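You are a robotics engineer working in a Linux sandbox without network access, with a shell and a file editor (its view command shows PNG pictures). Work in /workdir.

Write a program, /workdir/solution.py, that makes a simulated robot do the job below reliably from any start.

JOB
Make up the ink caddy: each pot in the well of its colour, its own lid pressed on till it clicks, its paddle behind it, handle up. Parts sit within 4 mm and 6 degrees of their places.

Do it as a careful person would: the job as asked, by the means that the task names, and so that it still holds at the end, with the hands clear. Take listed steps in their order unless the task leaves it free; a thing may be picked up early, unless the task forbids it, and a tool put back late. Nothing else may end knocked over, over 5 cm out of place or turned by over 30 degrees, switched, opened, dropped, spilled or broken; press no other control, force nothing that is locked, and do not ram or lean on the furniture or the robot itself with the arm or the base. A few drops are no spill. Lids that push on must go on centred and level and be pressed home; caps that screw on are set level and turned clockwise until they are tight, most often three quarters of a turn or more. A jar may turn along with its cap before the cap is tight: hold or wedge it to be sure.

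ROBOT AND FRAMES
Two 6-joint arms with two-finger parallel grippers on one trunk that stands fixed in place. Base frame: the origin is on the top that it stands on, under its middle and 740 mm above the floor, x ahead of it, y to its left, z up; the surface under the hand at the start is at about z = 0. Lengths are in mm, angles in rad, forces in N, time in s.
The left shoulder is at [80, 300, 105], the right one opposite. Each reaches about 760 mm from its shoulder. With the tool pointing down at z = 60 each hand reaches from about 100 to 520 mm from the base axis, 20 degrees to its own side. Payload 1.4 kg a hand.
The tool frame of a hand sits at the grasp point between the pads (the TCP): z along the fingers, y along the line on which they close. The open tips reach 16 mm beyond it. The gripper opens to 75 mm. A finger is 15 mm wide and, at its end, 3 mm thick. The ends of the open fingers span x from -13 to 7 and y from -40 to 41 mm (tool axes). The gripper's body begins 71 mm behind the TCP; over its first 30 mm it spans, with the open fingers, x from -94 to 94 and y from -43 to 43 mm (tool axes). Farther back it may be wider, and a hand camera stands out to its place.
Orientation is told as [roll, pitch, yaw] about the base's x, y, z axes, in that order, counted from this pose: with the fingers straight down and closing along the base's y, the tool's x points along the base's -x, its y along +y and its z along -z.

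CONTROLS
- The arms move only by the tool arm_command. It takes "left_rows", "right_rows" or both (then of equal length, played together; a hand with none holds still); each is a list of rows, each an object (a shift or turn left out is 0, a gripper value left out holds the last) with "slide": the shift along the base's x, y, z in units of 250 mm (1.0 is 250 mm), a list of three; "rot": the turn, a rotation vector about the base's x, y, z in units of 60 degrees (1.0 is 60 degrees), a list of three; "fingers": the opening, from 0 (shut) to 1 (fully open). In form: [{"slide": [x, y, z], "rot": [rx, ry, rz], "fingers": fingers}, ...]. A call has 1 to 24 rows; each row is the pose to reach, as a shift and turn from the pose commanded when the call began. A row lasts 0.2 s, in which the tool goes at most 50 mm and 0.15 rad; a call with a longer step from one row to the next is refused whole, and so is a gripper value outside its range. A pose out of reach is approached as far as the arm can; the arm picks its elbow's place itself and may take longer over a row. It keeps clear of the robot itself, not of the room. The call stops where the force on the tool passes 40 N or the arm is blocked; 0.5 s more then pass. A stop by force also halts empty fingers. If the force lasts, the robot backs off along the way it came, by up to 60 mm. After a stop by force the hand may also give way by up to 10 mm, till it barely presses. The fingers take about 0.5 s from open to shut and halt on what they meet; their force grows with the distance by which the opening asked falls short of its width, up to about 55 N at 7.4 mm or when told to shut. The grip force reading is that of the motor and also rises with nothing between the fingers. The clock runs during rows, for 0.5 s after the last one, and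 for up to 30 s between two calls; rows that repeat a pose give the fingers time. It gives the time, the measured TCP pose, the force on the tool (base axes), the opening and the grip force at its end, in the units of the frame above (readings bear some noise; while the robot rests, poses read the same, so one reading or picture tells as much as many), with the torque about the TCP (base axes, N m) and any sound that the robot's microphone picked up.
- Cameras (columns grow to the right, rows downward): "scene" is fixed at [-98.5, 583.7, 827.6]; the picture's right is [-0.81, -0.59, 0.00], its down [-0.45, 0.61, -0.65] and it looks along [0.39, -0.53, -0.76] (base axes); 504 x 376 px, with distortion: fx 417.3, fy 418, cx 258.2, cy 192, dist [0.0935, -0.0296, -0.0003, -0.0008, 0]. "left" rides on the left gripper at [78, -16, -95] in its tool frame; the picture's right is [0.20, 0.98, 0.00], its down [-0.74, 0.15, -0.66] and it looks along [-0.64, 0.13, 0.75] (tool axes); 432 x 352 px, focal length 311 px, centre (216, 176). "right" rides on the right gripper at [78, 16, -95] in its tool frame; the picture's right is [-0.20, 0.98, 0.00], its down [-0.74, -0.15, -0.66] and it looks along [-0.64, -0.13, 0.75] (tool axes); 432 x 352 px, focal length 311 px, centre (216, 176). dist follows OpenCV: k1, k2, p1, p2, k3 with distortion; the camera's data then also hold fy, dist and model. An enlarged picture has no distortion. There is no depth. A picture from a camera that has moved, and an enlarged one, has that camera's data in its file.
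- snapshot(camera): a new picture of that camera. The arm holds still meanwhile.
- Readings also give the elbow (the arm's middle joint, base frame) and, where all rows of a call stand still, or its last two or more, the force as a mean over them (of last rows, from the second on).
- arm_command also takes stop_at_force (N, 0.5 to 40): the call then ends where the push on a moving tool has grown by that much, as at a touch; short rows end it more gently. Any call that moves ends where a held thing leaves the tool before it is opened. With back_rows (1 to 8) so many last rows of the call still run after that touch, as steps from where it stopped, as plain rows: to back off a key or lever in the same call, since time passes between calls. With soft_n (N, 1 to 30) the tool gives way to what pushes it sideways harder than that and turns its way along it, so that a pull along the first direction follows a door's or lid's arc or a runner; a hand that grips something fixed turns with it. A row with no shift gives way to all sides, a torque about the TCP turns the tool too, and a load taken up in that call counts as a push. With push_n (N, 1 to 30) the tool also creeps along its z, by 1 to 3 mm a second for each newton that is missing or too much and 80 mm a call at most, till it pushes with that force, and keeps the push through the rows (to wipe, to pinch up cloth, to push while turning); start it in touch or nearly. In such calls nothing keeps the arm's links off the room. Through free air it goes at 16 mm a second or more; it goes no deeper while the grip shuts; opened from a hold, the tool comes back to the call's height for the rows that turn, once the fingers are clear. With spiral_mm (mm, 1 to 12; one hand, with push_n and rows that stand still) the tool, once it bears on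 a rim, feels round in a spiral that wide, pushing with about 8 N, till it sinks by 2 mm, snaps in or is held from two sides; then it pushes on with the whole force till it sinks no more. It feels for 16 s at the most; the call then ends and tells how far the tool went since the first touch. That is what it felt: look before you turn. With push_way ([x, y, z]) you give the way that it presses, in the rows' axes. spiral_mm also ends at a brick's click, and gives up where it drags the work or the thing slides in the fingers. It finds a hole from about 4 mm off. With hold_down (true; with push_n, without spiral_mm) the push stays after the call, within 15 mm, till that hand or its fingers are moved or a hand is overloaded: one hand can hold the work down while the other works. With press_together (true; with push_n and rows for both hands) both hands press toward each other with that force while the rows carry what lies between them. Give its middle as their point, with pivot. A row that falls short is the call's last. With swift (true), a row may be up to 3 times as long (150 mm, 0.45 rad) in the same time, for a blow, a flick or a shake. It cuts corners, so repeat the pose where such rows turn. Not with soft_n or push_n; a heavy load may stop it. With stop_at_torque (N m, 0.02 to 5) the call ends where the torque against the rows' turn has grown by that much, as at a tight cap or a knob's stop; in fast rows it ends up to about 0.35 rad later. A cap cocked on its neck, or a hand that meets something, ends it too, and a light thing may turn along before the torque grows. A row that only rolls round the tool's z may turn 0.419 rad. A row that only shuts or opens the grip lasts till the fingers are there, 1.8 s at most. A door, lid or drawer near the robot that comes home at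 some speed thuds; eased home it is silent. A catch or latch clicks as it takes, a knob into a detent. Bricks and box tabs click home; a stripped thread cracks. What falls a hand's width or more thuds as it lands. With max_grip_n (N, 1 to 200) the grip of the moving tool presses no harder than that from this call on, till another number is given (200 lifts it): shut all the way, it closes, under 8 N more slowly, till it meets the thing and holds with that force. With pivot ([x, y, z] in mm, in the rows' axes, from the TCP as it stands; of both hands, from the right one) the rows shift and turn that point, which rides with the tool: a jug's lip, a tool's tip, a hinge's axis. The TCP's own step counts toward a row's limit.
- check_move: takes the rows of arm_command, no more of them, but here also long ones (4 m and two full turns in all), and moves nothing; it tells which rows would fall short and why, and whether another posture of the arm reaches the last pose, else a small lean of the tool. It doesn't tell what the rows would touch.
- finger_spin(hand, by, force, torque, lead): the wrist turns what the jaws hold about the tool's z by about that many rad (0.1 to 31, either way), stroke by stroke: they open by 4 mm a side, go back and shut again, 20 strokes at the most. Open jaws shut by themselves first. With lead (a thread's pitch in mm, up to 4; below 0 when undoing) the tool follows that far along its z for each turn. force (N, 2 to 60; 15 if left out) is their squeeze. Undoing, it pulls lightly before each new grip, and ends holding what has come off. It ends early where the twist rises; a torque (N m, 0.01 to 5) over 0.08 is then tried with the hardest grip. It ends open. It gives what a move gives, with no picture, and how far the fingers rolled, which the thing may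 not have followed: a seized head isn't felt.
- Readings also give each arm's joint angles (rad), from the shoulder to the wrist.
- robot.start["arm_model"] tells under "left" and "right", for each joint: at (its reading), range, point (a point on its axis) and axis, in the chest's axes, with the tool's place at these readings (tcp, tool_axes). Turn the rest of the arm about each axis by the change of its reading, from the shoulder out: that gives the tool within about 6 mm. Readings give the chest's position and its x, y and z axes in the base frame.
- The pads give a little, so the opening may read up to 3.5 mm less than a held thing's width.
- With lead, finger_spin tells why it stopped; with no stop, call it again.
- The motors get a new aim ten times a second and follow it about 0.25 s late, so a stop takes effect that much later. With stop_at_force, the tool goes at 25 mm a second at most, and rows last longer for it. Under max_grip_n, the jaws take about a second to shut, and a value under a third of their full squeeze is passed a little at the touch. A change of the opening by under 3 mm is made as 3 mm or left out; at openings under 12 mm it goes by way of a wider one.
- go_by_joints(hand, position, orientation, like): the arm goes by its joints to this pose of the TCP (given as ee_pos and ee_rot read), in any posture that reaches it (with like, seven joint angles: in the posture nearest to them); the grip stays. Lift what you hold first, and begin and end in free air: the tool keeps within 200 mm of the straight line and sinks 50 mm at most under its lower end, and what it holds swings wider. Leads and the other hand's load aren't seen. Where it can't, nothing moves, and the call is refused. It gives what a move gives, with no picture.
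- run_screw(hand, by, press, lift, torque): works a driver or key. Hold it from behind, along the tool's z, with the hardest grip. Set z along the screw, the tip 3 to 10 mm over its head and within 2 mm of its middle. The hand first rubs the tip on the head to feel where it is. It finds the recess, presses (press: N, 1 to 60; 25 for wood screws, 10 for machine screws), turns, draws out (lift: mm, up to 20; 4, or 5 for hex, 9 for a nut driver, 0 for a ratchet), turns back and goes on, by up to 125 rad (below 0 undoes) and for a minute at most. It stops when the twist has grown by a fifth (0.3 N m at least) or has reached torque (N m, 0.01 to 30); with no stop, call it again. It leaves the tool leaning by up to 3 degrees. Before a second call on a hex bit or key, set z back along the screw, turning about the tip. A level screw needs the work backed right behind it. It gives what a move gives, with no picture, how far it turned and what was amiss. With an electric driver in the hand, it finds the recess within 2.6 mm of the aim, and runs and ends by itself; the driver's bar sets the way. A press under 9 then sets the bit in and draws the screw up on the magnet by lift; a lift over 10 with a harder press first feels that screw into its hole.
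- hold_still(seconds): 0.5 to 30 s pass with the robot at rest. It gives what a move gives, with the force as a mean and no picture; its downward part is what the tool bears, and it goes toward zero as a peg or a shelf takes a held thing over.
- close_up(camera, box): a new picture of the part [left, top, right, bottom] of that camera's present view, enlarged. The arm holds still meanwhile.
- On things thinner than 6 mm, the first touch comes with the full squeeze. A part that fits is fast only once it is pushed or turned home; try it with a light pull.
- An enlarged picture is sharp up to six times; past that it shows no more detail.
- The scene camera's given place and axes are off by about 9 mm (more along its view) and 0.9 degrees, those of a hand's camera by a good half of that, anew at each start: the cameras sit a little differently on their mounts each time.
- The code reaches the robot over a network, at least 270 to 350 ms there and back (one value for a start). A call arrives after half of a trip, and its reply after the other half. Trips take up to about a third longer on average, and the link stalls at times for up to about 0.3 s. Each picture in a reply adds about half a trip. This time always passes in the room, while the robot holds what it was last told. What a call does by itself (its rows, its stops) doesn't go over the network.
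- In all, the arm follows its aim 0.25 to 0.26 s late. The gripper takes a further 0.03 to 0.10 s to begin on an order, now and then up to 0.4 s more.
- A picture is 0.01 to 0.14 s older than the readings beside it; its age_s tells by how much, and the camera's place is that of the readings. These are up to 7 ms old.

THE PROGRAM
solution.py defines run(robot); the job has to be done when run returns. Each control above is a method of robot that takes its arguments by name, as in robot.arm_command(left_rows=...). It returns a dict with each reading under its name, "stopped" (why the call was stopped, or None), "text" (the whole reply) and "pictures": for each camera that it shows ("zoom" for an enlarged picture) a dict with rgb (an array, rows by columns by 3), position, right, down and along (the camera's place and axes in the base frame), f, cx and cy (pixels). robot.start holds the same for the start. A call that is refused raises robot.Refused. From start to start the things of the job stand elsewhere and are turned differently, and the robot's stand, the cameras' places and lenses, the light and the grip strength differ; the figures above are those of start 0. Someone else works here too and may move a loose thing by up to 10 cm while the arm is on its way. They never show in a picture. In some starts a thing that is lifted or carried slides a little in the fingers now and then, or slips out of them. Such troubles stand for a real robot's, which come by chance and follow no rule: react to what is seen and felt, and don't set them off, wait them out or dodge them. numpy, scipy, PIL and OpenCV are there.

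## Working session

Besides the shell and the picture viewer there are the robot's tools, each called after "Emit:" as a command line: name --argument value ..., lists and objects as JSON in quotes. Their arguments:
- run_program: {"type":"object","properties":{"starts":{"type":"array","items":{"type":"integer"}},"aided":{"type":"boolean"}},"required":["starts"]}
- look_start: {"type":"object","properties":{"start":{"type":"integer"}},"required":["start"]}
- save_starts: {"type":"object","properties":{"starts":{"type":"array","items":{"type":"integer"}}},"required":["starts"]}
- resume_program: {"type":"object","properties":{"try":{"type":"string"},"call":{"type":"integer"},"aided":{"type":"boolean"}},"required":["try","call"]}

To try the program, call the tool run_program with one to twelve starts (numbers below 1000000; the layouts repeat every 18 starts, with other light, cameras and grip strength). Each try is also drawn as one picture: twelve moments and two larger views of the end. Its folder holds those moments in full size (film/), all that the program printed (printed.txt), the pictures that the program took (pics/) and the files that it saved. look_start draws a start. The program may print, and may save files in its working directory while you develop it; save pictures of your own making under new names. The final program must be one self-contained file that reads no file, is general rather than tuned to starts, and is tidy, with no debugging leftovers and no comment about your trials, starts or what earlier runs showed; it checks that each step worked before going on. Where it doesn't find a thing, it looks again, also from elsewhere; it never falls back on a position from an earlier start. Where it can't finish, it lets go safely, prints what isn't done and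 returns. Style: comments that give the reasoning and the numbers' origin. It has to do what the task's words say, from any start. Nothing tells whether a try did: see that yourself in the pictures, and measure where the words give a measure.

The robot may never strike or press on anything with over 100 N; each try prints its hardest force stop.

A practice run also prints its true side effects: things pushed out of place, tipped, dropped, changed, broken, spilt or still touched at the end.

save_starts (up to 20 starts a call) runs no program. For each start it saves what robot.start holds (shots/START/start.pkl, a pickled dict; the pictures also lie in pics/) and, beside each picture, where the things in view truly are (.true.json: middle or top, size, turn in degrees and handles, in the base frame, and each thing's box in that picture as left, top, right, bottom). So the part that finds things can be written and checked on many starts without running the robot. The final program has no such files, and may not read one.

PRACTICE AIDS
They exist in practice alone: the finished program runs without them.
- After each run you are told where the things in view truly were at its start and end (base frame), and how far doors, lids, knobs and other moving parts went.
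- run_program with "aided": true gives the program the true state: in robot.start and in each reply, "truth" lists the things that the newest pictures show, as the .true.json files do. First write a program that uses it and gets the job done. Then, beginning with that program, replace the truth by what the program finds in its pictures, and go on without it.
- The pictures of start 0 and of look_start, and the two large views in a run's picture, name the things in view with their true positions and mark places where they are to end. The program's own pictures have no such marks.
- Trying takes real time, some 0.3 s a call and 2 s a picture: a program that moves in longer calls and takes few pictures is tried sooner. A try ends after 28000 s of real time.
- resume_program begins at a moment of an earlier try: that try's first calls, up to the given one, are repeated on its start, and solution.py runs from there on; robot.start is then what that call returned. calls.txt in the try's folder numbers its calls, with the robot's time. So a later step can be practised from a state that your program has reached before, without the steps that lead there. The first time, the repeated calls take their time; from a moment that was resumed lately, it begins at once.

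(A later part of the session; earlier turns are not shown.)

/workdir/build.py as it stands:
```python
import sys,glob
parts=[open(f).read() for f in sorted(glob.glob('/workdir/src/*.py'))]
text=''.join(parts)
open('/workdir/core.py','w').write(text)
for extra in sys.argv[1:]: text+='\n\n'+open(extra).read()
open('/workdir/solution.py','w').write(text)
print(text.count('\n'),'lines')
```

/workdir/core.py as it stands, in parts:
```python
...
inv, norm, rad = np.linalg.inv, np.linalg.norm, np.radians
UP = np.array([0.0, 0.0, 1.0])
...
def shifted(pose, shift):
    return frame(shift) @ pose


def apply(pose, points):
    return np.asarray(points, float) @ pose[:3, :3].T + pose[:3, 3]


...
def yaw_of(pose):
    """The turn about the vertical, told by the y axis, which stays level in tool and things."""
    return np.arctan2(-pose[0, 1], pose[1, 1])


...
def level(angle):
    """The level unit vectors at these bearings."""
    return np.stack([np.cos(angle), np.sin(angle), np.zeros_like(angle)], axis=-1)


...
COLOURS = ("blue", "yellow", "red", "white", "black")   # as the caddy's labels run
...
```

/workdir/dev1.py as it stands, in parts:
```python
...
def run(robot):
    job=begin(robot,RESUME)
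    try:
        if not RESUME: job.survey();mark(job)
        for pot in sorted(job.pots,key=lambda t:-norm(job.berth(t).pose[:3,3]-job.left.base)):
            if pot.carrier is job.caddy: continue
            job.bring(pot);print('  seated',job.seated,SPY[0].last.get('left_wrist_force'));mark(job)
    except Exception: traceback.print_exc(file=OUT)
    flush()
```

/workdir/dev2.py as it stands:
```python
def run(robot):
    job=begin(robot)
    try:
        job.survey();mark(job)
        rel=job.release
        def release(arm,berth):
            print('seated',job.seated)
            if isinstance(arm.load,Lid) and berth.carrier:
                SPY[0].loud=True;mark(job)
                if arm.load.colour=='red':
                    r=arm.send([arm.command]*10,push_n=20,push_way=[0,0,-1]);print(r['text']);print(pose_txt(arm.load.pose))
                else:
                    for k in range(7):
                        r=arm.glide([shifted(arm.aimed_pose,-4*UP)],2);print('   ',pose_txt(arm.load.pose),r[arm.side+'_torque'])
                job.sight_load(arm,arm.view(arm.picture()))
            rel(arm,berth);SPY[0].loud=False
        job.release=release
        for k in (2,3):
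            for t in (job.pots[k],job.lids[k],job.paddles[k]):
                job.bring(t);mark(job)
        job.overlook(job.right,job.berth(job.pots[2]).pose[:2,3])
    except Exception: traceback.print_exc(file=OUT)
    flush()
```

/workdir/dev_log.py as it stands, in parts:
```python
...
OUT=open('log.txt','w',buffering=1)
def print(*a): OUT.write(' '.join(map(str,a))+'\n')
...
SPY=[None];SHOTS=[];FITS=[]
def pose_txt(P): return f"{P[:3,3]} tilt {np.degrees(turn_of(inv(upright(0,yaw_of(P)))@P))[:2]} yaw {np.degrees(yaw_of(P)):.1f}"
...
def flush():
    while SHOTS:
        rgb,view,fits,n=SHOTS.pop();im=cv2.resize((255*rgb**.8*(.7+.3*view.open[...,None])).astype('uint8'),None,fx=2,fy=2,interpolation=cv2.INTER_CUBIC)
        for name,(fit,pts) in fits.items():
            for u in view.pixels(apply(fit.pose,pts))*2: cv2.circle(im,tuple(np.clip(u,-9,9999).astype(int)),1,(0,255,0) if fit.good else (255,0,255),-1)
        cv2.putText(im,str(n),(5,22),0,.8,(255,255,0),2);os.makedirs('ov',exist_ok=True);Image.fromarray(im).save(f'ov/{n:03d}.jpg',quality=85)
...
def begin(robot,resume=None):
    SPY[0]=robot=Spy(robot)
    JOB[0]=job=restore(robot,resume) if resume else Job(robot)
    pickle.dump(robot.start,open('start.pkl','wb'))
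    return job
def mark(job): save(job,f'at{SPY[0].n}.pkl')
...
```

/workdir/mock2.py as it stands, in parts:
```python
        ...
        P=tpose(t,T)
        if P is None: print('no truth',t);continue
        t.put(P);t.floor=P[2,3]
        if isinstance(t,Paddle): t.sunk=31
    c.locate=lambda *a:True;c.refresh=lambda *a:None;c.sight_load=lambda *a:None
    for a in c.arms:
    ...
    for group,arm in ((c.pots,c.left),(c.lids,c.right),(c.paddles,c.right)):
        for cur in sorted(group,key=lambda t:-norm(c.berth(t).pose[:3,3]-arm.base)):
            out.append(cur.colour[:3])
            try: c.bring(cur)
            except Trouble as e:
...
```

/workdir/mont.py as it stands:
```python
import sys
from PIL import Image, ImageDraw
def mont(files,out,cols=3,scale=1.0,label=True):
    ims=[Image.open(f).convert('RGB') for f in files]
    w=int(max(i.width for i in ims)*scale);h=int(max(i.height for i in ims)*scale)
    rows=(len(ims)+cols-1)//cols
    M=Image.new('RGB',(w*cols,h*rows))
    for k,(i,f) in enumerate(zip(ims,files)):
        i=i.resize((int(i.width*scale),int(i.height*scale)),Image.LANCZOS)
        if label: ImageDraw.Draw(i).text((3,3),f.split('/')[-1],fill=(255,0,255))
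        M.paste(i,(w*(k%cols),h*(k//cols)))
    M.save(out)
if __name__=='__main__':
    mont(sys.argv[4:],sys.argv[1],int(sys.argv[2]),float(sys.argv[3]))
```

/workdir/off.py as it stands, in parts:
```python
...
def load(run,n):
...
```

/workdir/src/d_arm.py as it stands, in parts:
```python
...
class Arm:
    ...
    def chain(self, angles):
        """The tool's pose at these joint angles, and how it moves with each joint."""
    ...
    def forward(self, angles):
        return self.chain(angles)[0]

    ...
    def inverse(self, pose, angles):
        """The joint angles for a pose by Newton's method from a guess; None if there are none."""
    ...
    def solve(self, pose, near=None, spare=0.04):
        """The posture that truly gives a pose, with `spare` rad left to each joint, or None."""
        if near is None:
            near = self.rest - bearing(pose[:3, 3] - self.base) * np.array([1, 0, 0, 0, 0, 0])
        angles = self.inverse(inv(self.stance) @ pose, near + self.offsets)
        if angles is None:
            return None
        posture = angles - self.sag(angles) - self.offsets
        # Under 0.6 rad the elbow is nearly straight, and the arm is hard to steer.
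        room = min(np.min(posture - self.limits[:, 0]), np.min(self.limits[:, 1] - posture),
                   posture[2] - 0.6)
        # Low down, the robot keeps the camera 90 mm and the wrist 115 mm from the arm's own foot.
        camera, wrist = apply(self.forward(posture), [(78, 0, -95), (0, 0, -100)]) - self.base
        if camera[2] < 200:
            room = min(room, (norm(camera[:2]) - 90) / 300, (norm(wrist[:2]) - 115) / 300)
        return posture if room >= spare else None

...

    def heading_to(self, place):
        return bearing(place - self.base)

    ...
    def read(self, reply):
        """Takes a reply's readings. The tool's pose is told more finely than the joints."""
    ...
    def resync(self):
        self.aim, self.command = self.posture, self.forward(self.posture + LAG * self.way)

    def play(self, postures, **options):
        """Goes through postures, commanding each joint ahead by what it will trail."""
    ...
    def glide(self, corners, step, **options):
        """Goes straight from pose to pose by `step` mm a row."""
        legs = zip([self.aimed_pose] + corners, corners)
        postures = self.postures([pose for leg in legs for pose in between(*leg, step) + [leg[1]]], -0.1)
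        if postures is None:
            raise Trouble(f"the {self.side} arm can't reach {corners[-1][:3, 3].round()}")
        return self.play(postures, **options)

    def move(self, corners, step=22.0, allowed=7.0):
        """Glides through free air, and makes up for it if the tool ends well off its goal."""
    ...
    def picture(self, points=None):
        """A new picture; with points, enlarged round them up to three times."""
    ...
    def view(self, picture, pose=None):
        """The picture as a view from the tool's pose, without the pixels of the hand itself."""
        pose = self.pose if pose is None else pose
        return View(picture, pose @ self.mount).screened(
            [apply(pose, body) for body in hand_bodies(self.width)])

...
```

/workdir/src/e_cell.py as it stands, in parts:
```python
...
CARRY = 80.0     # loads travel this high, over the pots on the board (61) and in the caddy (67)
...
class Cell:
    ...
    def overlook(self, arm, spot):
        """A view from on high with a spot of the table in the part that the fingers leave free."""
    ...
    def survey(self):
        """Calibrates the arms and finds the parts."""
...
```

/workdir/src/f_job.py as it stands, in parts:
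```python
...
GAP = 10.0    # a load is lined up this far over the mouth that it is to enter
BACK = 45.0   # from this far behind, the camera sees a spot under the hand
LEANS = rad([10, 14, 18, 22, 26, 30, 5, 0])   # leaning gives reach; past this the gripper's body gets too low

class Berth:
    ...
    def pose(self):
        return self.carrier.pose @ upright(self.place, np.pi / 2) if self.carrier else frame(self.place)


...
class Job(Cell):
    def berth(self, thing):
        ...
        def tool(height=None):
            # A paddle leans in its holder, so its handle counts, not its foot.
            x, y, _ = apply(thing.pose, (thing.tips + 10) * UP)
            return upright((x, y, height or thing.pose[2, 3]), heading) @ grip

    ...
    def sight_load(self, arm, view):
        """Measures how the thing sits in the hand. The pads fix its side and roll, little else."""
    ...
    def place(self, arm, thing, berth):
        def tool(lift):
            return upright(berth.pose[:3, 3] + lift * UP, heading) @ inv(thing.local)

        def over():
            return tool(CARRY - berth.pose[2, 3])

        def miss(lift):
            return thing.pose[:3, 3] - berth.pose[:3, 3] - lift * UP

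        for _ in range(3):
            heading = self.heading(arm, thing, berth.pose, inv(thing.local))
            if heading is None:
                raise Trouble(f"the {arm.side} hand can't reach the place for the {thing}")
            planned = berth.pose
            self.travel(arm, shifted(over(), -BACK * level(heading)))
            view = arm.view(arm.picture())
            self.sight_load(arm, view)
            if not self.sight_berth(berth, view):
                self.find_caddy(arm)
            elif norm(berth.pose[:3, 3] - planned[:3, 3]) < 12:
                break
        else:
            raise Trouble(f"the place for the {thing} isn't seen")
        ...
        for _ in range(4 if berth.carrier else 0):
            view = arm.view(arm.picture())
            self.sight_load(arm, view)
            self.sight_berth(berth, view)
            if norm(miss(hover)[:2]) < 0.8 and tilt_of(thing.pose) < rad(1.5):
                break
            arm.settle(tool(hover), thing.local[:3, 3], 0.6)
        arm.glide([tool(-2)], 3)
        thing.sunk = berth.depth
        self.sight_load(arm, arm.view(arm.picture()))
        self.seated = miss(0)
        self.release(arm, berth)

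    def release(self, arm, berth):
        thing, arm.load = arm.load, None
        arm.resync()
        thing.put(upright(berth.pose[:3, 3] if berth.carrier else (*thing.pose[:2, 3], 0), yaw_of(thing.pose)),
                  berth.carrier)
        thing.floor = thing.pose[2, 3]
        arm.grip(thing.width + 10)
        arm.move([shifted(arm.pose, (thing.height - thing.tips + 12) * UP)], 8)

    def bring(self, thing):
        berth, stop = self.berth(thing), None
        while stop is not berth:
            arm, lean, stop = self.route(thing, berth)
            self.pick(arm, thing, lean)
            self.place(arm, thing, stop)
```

```bash
cd /workdir; cut -c1-260 runs/018_start1/log.txt | head -190
```

```text
calib left [0.4 0.6 0.8 0.8 0.8 0.8 0.9] [ 0.  -0.6 -0.7 -2.5 -0.3  2.4] [ 69.5 -16.4 -92.6] z 1.9 [318.6 -20.5   0. ] tilt [0. 0.] yaw -90.1 # 19
hunt # 23 missing [] ['blue pot [395.3 338.7   8.6]', 'yellow pot [244.8 355.4   9.3]', 'red pot [347.6 405.2   8.8]', 'white pot [402.1 262.2  10.1]', 'black pot [293. 261.   9.]']
calib right [0.4 0.9 0.3 0.6 0.4 0.7 0.9] [ 0.  -0.5 -0.2  4.5  2.3 -0. ] [ 84.5  19.1 -93.7] z -2.0 [291.7 -24.5   0. ] tilt [0. 0.] yaw -90.2 # 40
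hunt # 48 missing [] ['blue paddle [ 418.4 -369.1    8.4]', 'yellow paddle [ 414.  -231.4    8.8]', 'red paddle [ 417.8 -321.2    8.8]', 'white paddle [ 419.9 -417.2    9.7]', 'black paddle [ 416.9 -278.9    8.4]', 'blue lid [ 337.1 -402.4    9.5]', 'yellow li
== red pot #48 left 10 direct [303.6 -20.4  14. ]
  grip #56 0.0 -> 43.9 59.2 at [345.1 401.   49.3]
  load #60 [90 0.83 r0.28 v0.73 s0.0] in hand [ 2.9  0.3 39.7] [279.5  14.8  81.5] tilt [ 0.3 -0.9] yaw -52.9
  berth True [216 0.87 r0.33 v0.41 s0.2] [303.  -21.2  14.3] tilt [0. 0.] yaw -0.3
  load #62 [82 0.75 r0.41 v0.73 s0.0] in hand [ 3.   0.3 39.8] [301.9 -17.9  43.3] tilt [0.  0.1] yaw -52.7
  berth True [174 0.83 r0.25 v0.35 s0.5] [303.1 -21.6  14.7] tilt [-0.1 -0.2] yaw -0.2
  settle #65 [-0.1  0.5  0.3]
  load #66 [85 0.78 r0.40 v0.73 s0.0] in hand [ 3.   0.3 39.7] [303.  -21.1  45.1] tilt [ 0.1 -0. ] yaw -52.7
  berth True [186 0.85 r0.25 v0.36 s0.2] [304.6 -20.2  14.3] tilt [-0. -0.] yaw 0.0
  settle #69 [ 0.1 -0.3  0.2]
  load #70 [80 0.73 r0.40 v0.73 s0.0] in hand [ 3.   0.3 39.7] [304.6 -20.4  44.5] tilt [-0.3 -0. ] yaw -52.9
  berth True [188 0.86 r0.25 v0.36 s0.3] [304.5 -20.3  14.3] tilt [-0.1 -0. ] yaw 0.1
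  load #72 [67 0.80 r0.34 v0.69 s0.0] in hand [ 2.7  0.4 39.9] [304.6 -20.3  14.1] tilt [-0.1  0.1] yaw -52.9
seated [ 0.1 -0.  -0.2]
  grip #73 55.0 -> 54.8 0.1 at [302.4 -17.7  52.3]
== red lid #74 right 10 direct [304.5 -20.3  54.3]
Traceback (most recent call last):
  File "solution.py", line 1294, in run
    job.bring(t);mark(job)
    ~~~~~~~~~^^^
  File "solution.py", line 1192, in bring
    self.pick(arm, thing, lean)
    ~~~~~~~~~^^^^^^^^^^^^^^^^^^
  File "solution.py", line 1087, in pick
    self.travel(arm, shifted(tool(CARRY), -BACK * level(heading)))
    ~~~~~~~~~~~^^^^^^^^^^^^^^^^^^^^^^^^^^^^^^^^^^^^^^^^^^^^^^^^^^^
  File "solution.py", line 908, in travel
    raise Trouble(f"the {arm.side} hand has no clear way to {goal[:3, 3].round()}")
<run_path>.Trouble: the right hand has no clear way to [ 217. -303.  100.]
```

```bash
cd /workdir; python3 - <<'EOF'
s=open('src/d_arm.py').read()
a=s.index("        # Low down, the robot keeps");b=s.index("        return posture if room")
s=s[:a]+'''        # The robot keeps the wrist 110 mm from the arm's own foot, and a low camera up to 90 mm.
        camera, wrist = apply(self.forward(posture), [(78, 0, -95), (0, 0, -100)]) - self.base
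        gap = min(norm(wrist[:2]) - 110, norm(camera[:2]) - np.interp(camera[2], (125, 215), (90, 0)))
        room = min(room, gap / 300)
'''+s[b:]
s=s.replace('''    def heading_to(self''','''    def behind(self, pose):
        """A pose within reach from which the camera, which looks ahead, sees what is under this one."""
        for back, up in ((45, 0), (45, 30), (25, 0)):
            backed = shifted(pose, up * UP - back * level(yaw_of(pose)))
            if self.solve(backed) is not None:
                return backed
        return pose

    def heading_to(self''')
open('src/d_arm.py','w').write(s)
s=open('src/f_job.py').read()
s=s.replace("shifted(tool(CARRY), -BACK * level(heading))","arm.behind(tool(CARRY))").replace("shifted(over(), -BACK * level(heading))","arm.behind(over())")
s=s.replace("BACK = 45.0   # from this far behind, the camera sees a spot under the hand\n","")
open('src/f_job.py','w').write(s)
s=open('mock2.py').read()
s=s.replace("c.locate=lambda *a:True;","c.sight_berth=c.locate=lambda *a:True;")
s=s.replace("            out.append(cur.colour[:3])\n","            if cur.local is None or isinstance(cur,Lid) and c.berth(cur).carrier.carrier is None: continue\n            out.append(cur.colour[:3])\n")
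s=s.replace("key=lambda t:-norm(c.berth(t).pose[:3,3]-arm.base)","key=lambda t:-norm(c.berth(c.pots[COLOURS.index(t.colour)]).pose[:3,3]-arm.base)")
s=s.replace("print('no truth',t);","")
open('mock2.py','w').write(s)
EOF
python3 build.py; (python3 mock2.py 0 1 2 3 4 5 6 7 8 > /tmp/a.txt 2>&1 & python3 mock2.py 9 10 11 12 13 14 15 16 17 > /tmp/b.txt 2>&1; wait); cat /tmp/a.txt /tmp/b.txt | tr -d '\n' | sed 's/\([0-9]* \[[0-9]*\. *-*[0-9]*\.\]\)/\n\1/g' | cut -c1-330
```

```text
1200 lines

0 [354.  -8.] 198 1744 14  bla l22,whi l14,red l10,yel l10,blu l10,,blu r22,yel r10,red r10,whi r10,bla r10,,blu r18 l22,yel r18 l22,red r18,whi r10,bla r10,
1 [308. -19.] 184 1614 13  bla l22,whi l10,red l10,yel l10,blu l10,,blu r14,yel r10,red r10,whi r10,bla r10,,blu r14 l18,yel r22,red r14,whi r10,bla r10,
2 [309. -51.] 155 1380 10  bla l26,whi l14,red l10,yel l10,blu l10,,yel r10,red r10,whi r10,,blu r18 l14,yel r18,red r10,bla r10,
3 [369.   6.] 196 1732 14  bla l26,whi l14,red l10,yel l10,blu l10,,blu r26,yel r14,red r10,whi r10,bla r10,,blu r22 l22,yel r22 l22,red r22,whi r14,bla r10,
4 [372.  -2.] 187 1651 14  blu l30,yel l18,red l10,whi l10,bla l10,,bla r30,whi r18,red r10,yel r10,blu r10,,bla r14 l10,whi r26,red r14,yel r10,blu r10,
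5 [349.   4.] 185 1612 14  bla l22,whi l14,red l10,yel l10,blu l10,,blu r22,yel r10,red r10,whi r10,bla r10,,blu r18 l18,yel r30,red r18,whi r14,bla r10,
6 [325. -46.] 190 1686 16  bla l10 r10,whi l22,red l10,yel l10,blu l10,,blu r10,yel r10,red r10,whi r10,bla r10,,blu r26,yel r18,red r10,whi r10,bla r10,
7 [366. -37.] 189 1696 14  bla l30,whi l22,red l10,yel l10,blu l10,,blu r18,yel r10,red r10,whi r10,bla r10,,blu r30 l18,yel r30,red r18,whi r10,bla r10,
8 [328.   3.] 190 1673 14  bla l22,whi l10,red l10,yel l10,blu l10,,blu r18,yel r10,red r10,whi r10,bla r10,,blu r18 l18,yel r26,red r18,whi r10,bla r10,
9 [348. -46.] 166 1449 11  bla l30,red l10,yel l10,blu l10,,blu r14,yel r10,red r10,bla r10,,blu r22 l18,yel r22,red r14,whi r10,bla r10,
10 [344. -41.] 189 1678 14  bla l30,whi l18,red l10,yel l10,blu l10,,blu r14,yel r10,red r10,whi r10,bla r10,,blu r22 l18,yel r22,red r14,whi r10,bla r10,
11 [335. 105.] 229 2067 19  bla l10,whi l10,red l10,yel l10,blu l10,,blu r10 l10,yel l26,red l26,whi r10,bla r10,,blu r14 l22,yel r14 l22,red r14 l22,whi r26,bla r14,
12 [321.  -7.] 185 1635 13  bla l22,whi l10,red l10,yel l10,blu l10,,blu r18,yel r10,red r10,whi r10,bla r10,,blu r14 l18,yel r26,red r14,whi r10,bla r10,
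13 [387.  11.] 202 1813 16  bla l26,whi l14,red l10,yel l10,blu l10,,blu r30,yel r18,red r10,whi r10,bla r10,,blu r26 l22,yel r26 l22,red r26,whi r18,bla r10,
14 [352. 102.] 230 2059 18  bla l10,whi l10,red l10,yel l10,blu l10,,blu r10 l10,yel l22,red l22,whi r10,bla r10,,blu r14 l22,yel r14 l22,red r14 l22,whi r26,bla r14,
15 [339. -48.] 187 1665 14  bla l30,whi l18,red l10,yel l10,blu l10,,blu r14,yel r10,red r10,whi r10,bla r10,,blu r22 l18,yel r22,red r14,whi r10,bla r10,
16 [375. -10.] 199 1781 15  bla l26,whi l18,red l10,yel l10,blu l10,,blu r26,yel r14,red r10,whi r10,bla r10,,blu r22 l26,yel r22 l26,red r22,whi r14,bla r10,
17 [384. -10.] 196 1734 15  bla l26,whi l18,red l10,yel l10,blu l10,,blu r26,yel r14,red r10,whi r10,bla r10,,blu r22 l26,yel r22 l26,red r22,whi r14,bla r10,
```

```bash
cd /workdir; python3 build.py dev_log.py dev2.py
```

```text
1304 lines
```

Emit:
run_program --starts '[1]'

```text
start 1: the program ran to its end; ended at 190 s after 99 calls; force stops 0; side effects: caddy lid red is still touched; picture: runs/019_start1/film.png
truly, at the start (base frame, mm): ink caddy middle [308.0, -19.0, 25.0], turned -90.0 degrees; blue ink pot middle [383.0, 342.0, 35.0], turned -73.0 degrees; blue ink paddle middle [412.0, -366.0, 59.0], turned -90.0 degrees; yellow ink pot middle [234.0, 358.0, 35.0], turned 33.0 degrees; yellow ink paddle middle [412.0, -228.0, 59.0], turned -90.0 degrees; red ink pot middle [336.0, 408.0, 35.0], turned -46.0 degrees; red ink paddle middle [412.0, -320.0, 59.0], turned -90.0 degrees; white ink pot middle [391.0, 266.0, 35.0], turned -73.0 degrees; white ink paddle middle [415.0, -412.0, 59.0], turned -90.0 degrees; black ink pot middle [281.0, 264.0, 35.0], turned -73.0 degrees; black ink paddle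 middle [412.0, -273.0, 59.0], turned -90.0 degrees; blue pot lid middle [331.0, -398.0, 16.0], turned -90.0 degrees; yellow pot lid middle [331.0, -242.0, 16.0], turned -90.0 degrees; red pot lid middle [251.0, -280.0, 16.0], turned -90.0 degrees; white pot lid middle [331.0, -320.0, 16.0], turned -90.0 degrees; black pot lid middle [242.0, -379.0, 16.0], turned -23.0 degrees
truly, at the end (base frame, mm): ink caddy middle [308.0, -19.0, 25.0], turned -90.0 degrees; blue ink pot middle [383.0, 342.0, 35.0], turned -73.0 degrees; blue ink paddle middle [412.0, -366.0, 59.0], turned -90.0 degrees; yellow ink pot middle [234.0, 358.0, 35.0], turned 33.0 degrees; yellow ink paddle middle [412.0, -228.0, 59.0], turned -90.0 degrees; red ink pot middle [293.0, -19.0, 40.0], turned -119.0 degrees; white ink paddle middle [415.0, -412.0, 59.0], turned -90.0 degrees; black ink pot middle [281.0, 264.0, 35.0], turned -73.0 degrees; blue pot lid middle [331.0, -398.0, 16.0], turned -90.0 degrees; yellow pot lid middle [331.0, -242.0, 16.0], turned -90.0 degrees; red pot lid middle [294.0, -19.0, 63.0], turned -66.0 degrees; white pot lid middle [331.0, -320.0, 16.0], turned -90.0 degrees; black pot lid middle [242.0, -379.0, 16.0], turned -23.0 degrees; pot board middle [311.0, 320.0, 5.0], turned -73.0 degrees; caddy leaflet middle [577.0, -22.0, 133.0], turned -89.0 degrees; lid board middle [326.0, -320.0, 19.0], turned -90.0 degrees
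```

```bash
cd /workdir; cut -c1-260 runs/019_start1/log.txt | sed -n '/red lid #/,$p' | head -190
```

```text
== red lid #77 right 10 direct [304.5 -19.7  54.4]
  grip #85 0.0 -> 48.7 59.4 at [ 258.2 -282.1   29.6]
  load #89 [32 0.86 r0.58 v0.69 s0.5] in hand [ 3.6 -0.3 19.4] [276.1 -53.3  78.8] tilt [-0.4  1.3] yaw 49.1
  berth True [0 0.00 r0.08 v0.00 s0.0] [302.9 -19.4  53. ] tilt [-0.   0.2] yaw 36.9
  load #91 [28 0.76 r0.69 v0.69 s0.2] in hand [ 3.5 -0.3 19.7] [304.8 -19.7  71.7] tilt [0.1 0.6] yaw 49.2
  berth True [40 0.91 r0.37 v0.36 s0.6] [304.1 -20.7  52.9] tilt [0.1 0.2] yaw 36.6
  settle #94 [ 0.1 -0.1 -0.7]
  load #95 [29 0.78 r0.69 v0.69 s0.1] in hand [ 4.  -0.3 18.9] [303.8 -21.3  74.8] tilt [-0.   1.6] yaw 49.1
  berth True [37 0.84 r0.37 v0.36 s0.2] [304.  -20.7  52.7] tilt [0.1 0.2] yaw 36.7
  settle #96 [-0.2 -0.3 -0.1]
  load #97 [29 0.78 r0.67 v0.69 s0.0] in hand [ 3.8 -0.3 19.2] [303.9 -20.8  74.4] tilt [-0.1 -0.2] yaw 48.8
  berth True [38 0.86 r0.37 v0.36 s0.2] [303.9 -20.7  52.7] tilt [0.1 0.2] yaw 36.6
Traceback (most recent call last):
  File "solution.py", line 1301, in run
    job.bring(t);mark(job)
    ~~~~~~~~~^^^
  File "solution.py", line 1200, in bring
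    self.place(arm, thing, stop)
    ~~~~~~~~~~^^^^^^^^^^^^^^^^^^
  File "solution.py", line 1182, in place
    self.sight_load(arm, arm.view(arm.picture()))
    ~~~~~~~~~~~~~~~^^^^^^^^^^^^^^^^^^^^^^^^^^^^^^
  File "solution.py", line 1230, in new
    out=old(self,*a,**k);after(self,out,*a);return out
  File "solution.py", line 1122, in sight_load
    fits.append(self.fit(thing, view, guess, (5, 0.7, 5, 0.012, 0.1, 0.005), 4))
                ~~~~~~~~^^^^^^^^^^^^^^^^^^^^^^^^^^^^^^^^^^^^^^^^^^^^^^^^^^^^^^^
  File "solution.py", line 1230, in new
    out=old(self,*a,**k);after(self,out,*a);return out
  File "solution.py", line 806, in fit
    fit.resemblance = view.resemblance(thing, fit.pose[None, :3, 3], np.array([yaw]))[0]
                      ~~~~~~~~~~~~~~~~^^^^^^^^^^^^^^^^^^^^^^^^^^^^^^^^^^^^^^^^^^^^^^^
  File "solution.py", line 376, in resemblance
    like, seen = self.sample(self.colours[colour], pixels), self.sample(self.open, pixels)
                 ~~~~~~~~~~~^^^^^^^^^^^^^^^^^^^^^^^^^^^^^^
  File "solution.py", line 364, in sample
    return cv2.remap(image, at[..., 0], at[..., 1], cv2.INTER_LINEAR)
           ~~~~~~~~~^^^^^^^^^^^^^^^^^^^^^^^^^^^^^^^^^^^^^^^^^^^^^^^^^
cv2.error: OpenCV(4.12.0) /io/opencv/modules/imgproc/src/imgwarp.cpp:1703: error: (-215:Assertion failed) !_map1.empty() in function 'remap'
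```

```bash
cd /workdir; python3 - <<'EOF'
s=open('src/f_job.py').read()
s=s.replace("        thing.sunk = berth.depth\n","        thing.sunk = berth.depth if berth.carrier is self.caddy else -1.0\n")
open('src/f_job.py','w').write(s)
s=open('dev2.py').read()
s=s.replace("job=begin(robot)","job=begin(robot,RESUME)").replace("job.survey();mark(job)","if not RESUME: job.survey();mark(job)").replace("                job.bring(t)","                if t.carrier: continue\n                job.bring(t)")
open('dev2.py','w').write("RESUME='/workdir/runs/019_start1/at77.pkl'\n"+s)
EOF
python3 build.py dev_log.py dev2.py
```

```text
1306 lines
```

Emit:
resume_program --try "019_start1" --call 77

```text
start 1: the program ran to its end; ended at 201 s after 27 calls; force stops 0; side effects: caddy lid red is still touched; picture: runs/020_start1/film.png
truly, at the start (base frame, mm): ink caddy middle [308.0, -19.0, 25.0], turned -90.0 degrees; blue ink pot middle [383.0, 342.0, 35.0], turned -73.0 degrees; blue ink paddle middle [412.0, -366.0, 59.0], turned -90.0 degrees; yellow ink pot middle [234.0, 358.0, 35.0], turned 33.0 degrees; yellow ink paddle middle [412.0, -228.0, 59.0], turned -90.0 degrees; red ink pot middle [336.0, 408.0, 35.0], turned -46.0 degrees; red ink paddle middle [412.0, -320.0, 59.0], turned -90.0 degrees; white ink pot middle [391.0, 266.0, 35.0], turned -73.0 degrees; white ink paddle middle [415.0, -412.0, 59.0], turned -90.0 degrees; black ink pot middle [281.0, 264.0, 35.0], turned -73.0 degrees; black ink paddle middle [412.0, -273.0, 59.0], turned -90.0 degrees; blue pot lid middle [331.0, -398.0, 16.0], turned -90.0 degrees; yellow pot lid middle [331.0, -242.0, 16.0], turned -90.0 degrees; red pot lid middle [251.0, -280.0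, 16.0], turned -90.0 degrees; white pot lid middle [331.0, -320.0, 16.0], turned -90.0 degrees; black pot lid middle [242.0, -379.0, 16.0], turned -23.0 degrees
truly, at the end (base frame, mm): ink caddy middle [308.0, -19.0, 25.0], turned -90.0 degrees; blue ink pot middle [383.0, 342.0, 35.0], turned -73.0 degrees; blue ink paddle middle [412.0, -366.0, 59.0], turned -90.0 degrees; yellow ink pot middle [234.0, 358.0, 35.0], turned 33.0 degrees; yellow ink paddle middle [412.0, -228.0, 59.0], turned -90.0 degrees; red ink pot middle [369.0, -321.0, 117.0], turned -168.0 degrees; red ink paddle middle [412.0, -320.0, 59.0], turned -90.0 degrees; white ink pot middle [391.0, 266.0, 35.0], turned -73.0 degrees; white ink paddle middle [415.0, -412.0, 59.0], turned -90.0 degrees; black ink pot middle [281.0, 264.0, 35.0], turned -73.0 degrees; black ink paddle middle [412.0, -273.0, 59.0], turned -90.0 degrees; blue pot lid middle [331.0, -398.0, 16.0], turned -90.0 degrees; yellow pot lid middle [331.0, -242.0, 16.0], turned -90.0 degrees; red pot lid middle [369.0, -321.0, 139.0], turned -115.0 degrees; white pot lid middle [331.0, -320.0, 16.0], turned -90.0 degrees; black pot lid middle [242.0, -379.0, 16.0], turned -23.0 degrees
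```

```bash
cd /workdir; cut -c1-230 runs/020_start1/log.txt | head -190
```

```text
== red lid #77 right 10 direct [304.5 -19.7  54.4]
  grip #84 0.0 -> 48.9 59.2 at [ 255.2 -283.4   28. ]
  load #88 [27 0.77 r0.61 v0.65 s0.6] in hand [-0.3 -0.1 18.6] [278.1 -52.   81.8] tilt [-0.6  0. ] yaw 49.0
  berth True [0 0.00 r0.06 v0.00 s0.0] [303.  -19.4  53. ] tilt [-0.1  0.2] yaw 36.9
  load #90 [30 0.86 r0.60 v0.65 s0.1] in hand [-0.5 -0.3 18.8] [305.6 -20.1  74.1] tilt [ 0.  -0.5] yaw 49.0
  berth True [34 0.81 r0.36 v0.35 s0.6] [304.  -20.7  53.2] tilt [0.1 0.2] yaw 36.7
  settle #93 [0.1 0.6 0.6]
  load #94 [28 0.80 r0.62 v0.65 s0.0] in hand [-0.5 -0.3 19. ] [304.1 -20.2  75.6] tilt [-0.1 -0.6] yaw 48.9
  berth True [37 0.84 r0.37 v0.36 s0.2] [304.2 -20.7  53. ] tilt [0.2 0.3] yaw 36.7
  load #96 [29 0.83 r0.51 v0.65 s0.2] in hand [-0.9 -0.4 19.4] [303.7 -20.6  55.5] tilt [ 0.1 -2. ] yaw 49.2
seated [-0.5  0.1  2.5]
  #97 stopped None {'heard': 'snap'}
  #97 right pos [281.8  -7.1  76.2] F [ 0.6  1.  17.9] w 48.9 59.1
  #97 text ['heard: snap']
t: 188.6
left_ee_pos: [199.9, 377.1, 148.5]
left_ee_rot: [0.012, -0.124, 0.452]
left_wrist_force: [-0.5, -1.4, -1.5]
left_mean force: [-0.5, -0.91, -0.92]
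left_torque: [0.05, 0.06, 0.03]
left_gripper_width: 54.6
left_gripper_force: 0.3
left_joint angles: [-0.485, -0.37, 0.0, 2.018, 1.37, 1.58, -0.033]
left_elbow: [-7.1, 264.9, 350.8]
right_ee_pos: [281.8, -7.1, 76.2]
right_ee_rot: [0.056, -0.284, 0.85]
right_wrist_force: [0.6, 1.0, 17.9]
right_mean force: [0.98, 1.96, 16.43]
right_torque: [-0.43, 0.23, 0.01]
right_gripper_width: 48.9
right_gripper_force: 59.1
right_joint angles: [0.897, 0.278, 0.0, 1.693, 0.885, 1.529, 0.045]
right_elbow: [118.0, -227.9, 359.2]
right joints allow a turn about the tool's z of: [2.094, -2.094]
chest position: [0.1, 0.0, 104.9]
chest axes: [[1.0, 0.0, 0.0002], [0.0, 1.0, 0.0], [-0.0002, 0.0, 1.0]]
heard: snap
[303.8 -19.9  52.3] tilt [ 0.2 -3.7] yaw 49.1
  load #98 [28 0.80 r0.49 v0.65 s0.1] in hand [-0.5 -0.5 18.9] [303.6 -20.3  52.8] tilt [ 0.1 -0. ] yaw 49.1
  #99 right pos [282.   -6.9  55. ] F [1.2 3.1 7.9] w 59.8 0.0
  grip #99 60.0 -> 59.8 0.0 at [300.8 -23.1  50.8]
  #100 right pos [282.4  -7.3  54.2] F [-4.1 -2.8  4.6] w 59.8 0.1
  #101 right pos [280.9  -7.4  67.6] F [ 2.1  0.1 -1.4] w 59.8 0.1
  #102 right pos [282.8  -7.7  78.4] F [-0.4  0.8 -2.5] w 59.8 0.0
== red paddle #102 right 10 direct [367.8 -20.7   8.7]
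Traceback (most recent call last):
  File "solution.py", line 1303, in run
    job.bring(t);mark(job)
    ~~~~~~~~~^^^
  File "solution.py", line 1199, in bring
    self.pick(arm, thing, lean)
    ~~~~~~~~~^^^^^^^^^^^^^^^^^^
  File "solution.py", line 1098, in pick
    raise Lost(f"the {thing} isn't where it was")
<run_path>.Lost: the red paddle isn't where it was
```

```bash
cd /workdir; python3 - <<'EOF'
s=open('src/f_job.py').read()
s=s.replace("        arm.move([shifted(arm.pose, (thing.height - thing.tips + 12) * UP)], 8)\n",
"        arm.move([shifted(held, (thing.height - thing.tips + 12) * UP)], 8)\n")
s=s.replace('''        thing, arm.load = arm.load, None
        arm.resync()
''','''        thing, held, arm.load = arm.load, arm.pose, None
        arm.play([arm.posture] * 2)
''')
open('src/f_job.py','w').write(s)
EOF
cat > dev2.py <<'EOF'
RESUME='/workdir/runs/019_start1/at77.pkl'
def run(robot):
    job=begin(robot,RESUME);K=[]
    try:
        if not RESUME: job.survey();mark(job)
        rel=job.release
        def release(arm,berth):
            print('seated',job.seated);SPY[0].loud=True
            if isinstance(arm.load,Lid) and berth.carrier:
                mark(job)
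                for k in range(8):
                    r=arm.glide([shifted(arm.aimed_pose,-3*UP)],1.5);print('   ',pose_txt(arm.load.pose),r[arm.side+'_torque'])
                    K.append((arm.inverse(arm.command,arm.aim)-arm.posture,arm.chain(arm.posture)[1],np.r_[r[arm.side+'_wrist_force'],1000*np.array(r[arm.side+'_torque'])]))
                job.sight_load(arm,arm.view(arm.picture()))
            rel(arm,berth);SPY[0].loud=False
        job.release=release
        for k in (2,0):
            for t in (job.pots[k],job.lids[k],job.paddles[k]):
                if t.carrier: continue
                job.bring(t);mark(job)
        job.overlook(job.left,job.berth(job.pots[1]).pose[:2,3])
    except Exception: traceback.print_exc(file=OUT)
    flush();pickle.dump(K,open('K.pkl','wb'))
EOF
python3 build.py dev_log.py dev2.py
```

```text
1304 lines
```

Emit:
resume_program --try "019_start1" --call 77

```text
start 1: the program ran to its end; ended at 270 s after 62 calls; force stops 0; side effects: caddy paddle red is still touched; picture: runs/021_start1/film.png
truly, at the start (base frame, mm): ink caddy middle [308.0, -19.0, 25.0], turned -90.0 degrees; blue ink pot middle [383.0, 342.0, 35.0], turned -73.0 degrees; blue ink paddle middle [412.0, -366.0, 59.0], turned -90.0 degrees; yellow ink pot middle [234.0, 358.0, 35.0], turned 33.0 degrees; yellow ink paddle middle [412.0, -228.0, 59.0], turned -90.0 degrees; red ink pot middle [336.0, 408.0, 35.0], turned -46.0 degrees; red ink paddle middle [412.0, -320.0, 59.0], turned -90.0 degrees; white ink pot middle [391.0, 266.0, 35.0], turned -73.0 degrees; white ink paddle middle [415.0, -412.0, 59.0], turned -90.0 degrees; black ink pot middle [281.0, 264.0, 35.0], turned -73.0 degrees; black ink paddle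 middle [412.0, -273.0, 59.0], turned -90.0 degrees; blue pot lid middle [331.0, -398.0, 16.0], turned -90.0 degrees; yellow pot lid middle [331.0, -242.0, 16.0], turned -90.0 degrees; red pot lid middle [251.0, -280.0, 16.0], turned -90.0 degrees; white pot lid middle [331.0, -320.0, 16.0], turned -90.0 degrees; black pot lid middle [242.0, -379.0, 16.0], turned -23.0 degrees
truly, at the end (base frame, mm): ink caddy middle [308.0, -19.0, 25.0], turned -90.0 degrees; yellow ink pot middle [234.0, 358.0, 35.0], turned 33.0 degrees; yellow ink paddle middle [412.0, -228.0, 59.0], turned -90.0 degrees; red ink pot middle [294.0, -19.0, 40.0], turned -121.0 degrees; red ink paddle middle [356.0, -18.0, 115.0], turned -90.0 degrees; black ink pot middle [281.0, 264.0, 35.0], turned -73.0 degrees; black ink paddle middle [412.0, -273.0, 59.0], turned -90.0 degrees; blue pot lid middle [331.0, -398.0, 16.0], turned -90.0 degrees; yellow pot lid middle [331.0, -242.0, 16.0], turned -90.0 degrees; red pot lid middle [294.0, -19.0, 62.0], turned -67.0 degrees; white pot lid middle [331.0, -320.0, 16.0], turned -90.0 degrees; black pot lid middle [242.0, -379.0, 16.0], turned -23.0 degrees; pot board middle [311.0, 320.0, 5.0], turned -73.0 degrees; caddy leaflet middle [577.0, -22.0, 133.0], turned -89.0 degrees; lid board middle [326.0, -320.0, 19.0], turned -90.0 degrees
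```

```bash
cd /workdir; cut -c1-200 runs/021_start1/log.txt | head -170
```

```text
== red lid #77 right 10 direct [304.5 -19.7  54.4]
  grip #84 0.0 -> 48.9 59.6 at [ 255.6 -282.4   27.4]
  load #88 [25 0.71 r0.65 v0.65 s0.3] in hand [ 1.1  0.1 17.8] [278.6 -52.8  82.1] tilt [-0.3  0.9] yaw 48.7
  berth True [0 0.00 r0.06 v0.00 s0.0] [302.8 -19.2  53.1] tilt [0.  0.2] yaw 36.9
  load #90 [29 0.83 r0.64 v0.65 s0.2] in hand [ 0.6 -0.2 18.3] [306.5 -20.1  74.7] tilt [-0.3 -1.3] yaw 48.9
  berth True [38 0.88 r0.36 v0.36 s0.5] [303.5 -20.1  52.9] tilt [0.  0.2] yaw 36.7
  settle #95 [ 0.2 -1.  -0.1]
  load #96 [23 0.66 r0.60 v0.65 s0.1] in hand [ 0.8 -0.2 17.9] [303.5 -21.4  75.2] tilt [0.1 0.9] yaw 49.0
  berth True [37 0.84 r0.37 v0.36 s0.2] [304.  -20.7  53.1] tilt [0.2 0.2] yaw 36.7
  settle #97 [ 0.1 -0.4  0.4]
  load #98 [29 0.83 r0.61 v0.65 s0.0] in hand [ 0.5 -0.3 18.4] [304.4 -20.8  75.1] tilt [ 0.  -0.9] yaw 49.0
  berth True [38 0.86 r0.37 v0.36 s0.2] [303.9 -20.8  53.1] tilt [0.1 0.2] yaw 36.8
  load #100 [31 0.89 r0.48 v0.65 s0.3] in hand [ 0.3 -0.4 18.8] [304.3 -20.5  55.3] tilt [-0.3 -2.8] yaw 49.1
seated [0.4 0.3 2.2]
  #101 right pos [283.3  -6.5  78.3] F [0.6 0.6 6.9] w 48.9 58.9
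    [304.4 -20.4  55. ] tilt [-0.3 -2.9] yaw 49.1 [-0.17, 0.11, -0.01]
  #102 right pos [283.6  -6.3  77.7] F [1.  2.2 9.5] w 48.9 59.4
    [304.6 -20.2  54.4] tilt [-0.3 -2.9] yaw 49.1 [-0.19, 0.08, -0.07]
  #103 stopped None {'heard': 'snap'}
  #103 right pos [283.   -6.6  77.1] F [ 1.3  2.2 12.6] w 48.9 59.1
  #103 text ['heard: snap']
    [304.1 -20.5  53.7] tilt [-0.2 -3.1] yaw 49.1 [-0.3, 0.13, -0.04]
  #104 right pos [283.1  -6.6  77. ] F [ 1.5  1.6 12. ] w 48.9 58.6
    [304.2 -20.4  53.6] tilt [-0.2 -3.2] yaw 49.1 [-0.32, 0.17, -0.02]
  #105 right pos [282.8  -6.6  76.9] F [ 2.5  1.6 13.3] w 48.9 59.2
    [304.  -20.4  53.4] tilt [-0.2 -3.6] yaw 49.1 [-0.35, 0.24, 0.01]
  #106 right pos [283.   -6.4  76.7] F [ 1.   2.  14.6] w 48.9 58.9
    [304.1 -20.1  53.1] tilt [-0.1 -3.7] yaw 49.1 [-0.41, 0.22, -0.03]
  #107 right pos [283.   -6.4  76.3] F [ 0.4  1.2 15.6] w 48.9 59.6
    [304.2 -20.1  52.6] tilt [-0.1 -3.9] yaw 49.1 [-0.38, 0.18, -0.05]
  #108 right pos [282.9  -6.3  76.1] F [-0.5  1.6 17.4] w 48.9 59.0
    [304.1 -19.9  52.3] tilt [-0.1 -4.3] yaw 49.1 [-0.4, 0.17, -0.04]
  load #109 [30 0.86 r0.49 v0.65 s0.0] in hand [ 0.4 -0.5 18.6] [304.2 -20.1  52.5] tilt [-0.1 -1.2] yaw 49.1
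  #110 right pos [281.7  -5.8  79.2] F [-1.9 -2.4 -2.6] w 48.9 58.9
  #111 right pos [281.7  -5.6  79.4] F [-0.2 -2.1 -0.9] w 59.8 0.1
  grip #111 60.0 -> 59.8 0.1 at [300.5 -22.   74. ]
  #112 right pos [282.9  -4.7  99.1] F [-0.1  0.6 -2.8] w 59.8 0.1
== red paddle #112 right 10 direct [367.5 -20.6   8.9]
  grip #119 0.0 -> 13.0 59.6 at [ 414.  -320.2   79.7]
  load #123 [26 0.72 r0.31 v0.49 s0.3] in hand [10.4 -0.2 74.2] [326.8 -22.1  80.8] tilt [-0.   3.1] yaw -0.6
  berth True [197 0.88 r0.12 v0.37 s0.9] [367.7 -21.6   8.5] tilt [-0.2  0.1] yaw -0.3
  load #125 [30 0.86 r0.18 v0.48 s0.1] in hand [ 4.1 -0.6 72.6] [374.3 -26.3  62.4] tilt [-1.1 -7.2] yaw -0.6
  berth True [123 0.85 r0.12 v0.24 s0.6] [368.  -22.1   9.5] tilt [-0.2 -0.1] yaw -0.2
  settle #130 [ 0.8 -0.2 -0.6]
  load #131 [35 0.92 r0.33 v0.52 s0.2] in hand [ 5.6 -0.1 76.2] [367.7 -21.7  55.2] tilt [0.2 0.3] yaw -0.1
  berth True [137 0.92 r0.12 v0.25 s0.9] [367.6 -20.8   8.7] tilt [-0.1 -0.1] yaw -0.2
  settle #136 [ 0.3 -0.1  0.2]
  load #137 [32 0.84 r0.36 v0.52 s0.3] in hand [ 7.7  0.1 77.4] [366.  -20.7  57.4] tilt [0.3 2.7] yaw -0.3
  berth True [142 0.95 r0.12 v0.25 s1.0] [367.5 -20.8   8.6] tilt [-0.2 -0.1] yaw -0.2
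  settle #138 [-0.4  0.4 -0.5]
  load #139 [31 0.82 r0.26 v0.52 s0.5] in hand [ 2.4 -0.3 76. ] [372.  -20.8  60.3] tilt [-0.5 -7.4] yaw -0.2
  berth True [135 0.86 r0.12 v0.26 s0.8] [367.3 -21.    8.8] tilt [-0.2 -0. ] yaw -0.2
Traceback (most recent call last):
  File "solution.py", line 1301, in run
    job.bring(t);mark(job)
    ~~~~~~~~~^^^
  File "solution.py", line 1200, in bring
    self.place(arm, thing, stop)
    ~~~~~~~~~~^^^^^^^^^^^^^^^^^^
  File "solution.py", line 1179, in place
    arm.settle(tool(hover), thing.local[:3, 3], 0.6)
    ~~~~~~~~~~^^^^^^^^^^^^^^^^^^^^^^^^^^^^^^^^^^^^^^
  File "solution.py", line 1230, in new
    out=old(self,*a,**k);after(self,out,*a);return out
  File "solution.py", line 695, in settle
    raise Trouble(f"the {self.side} arm can't reach {goal[:3, 3].round()}")
<run_path>.Trouble: the right arm can't reach [367. -21. 135.]
```

```bash
cd /workdir; o=runs/021_start1/ov; ls $o | tr '\n' ' '; python3 mont.py pics/m.png 2 0.85 $o/114.jpg $o/123.jpg $o/131.jpg $o/139.jpg
```

```text
081.jpg 088.jpg 090.jpg 096.jpg 098.jpg 100.jpg 109.jpg 114.jpg 123.jpg 125.jpg 131.jpg 137.jpg 139.jpg 
```

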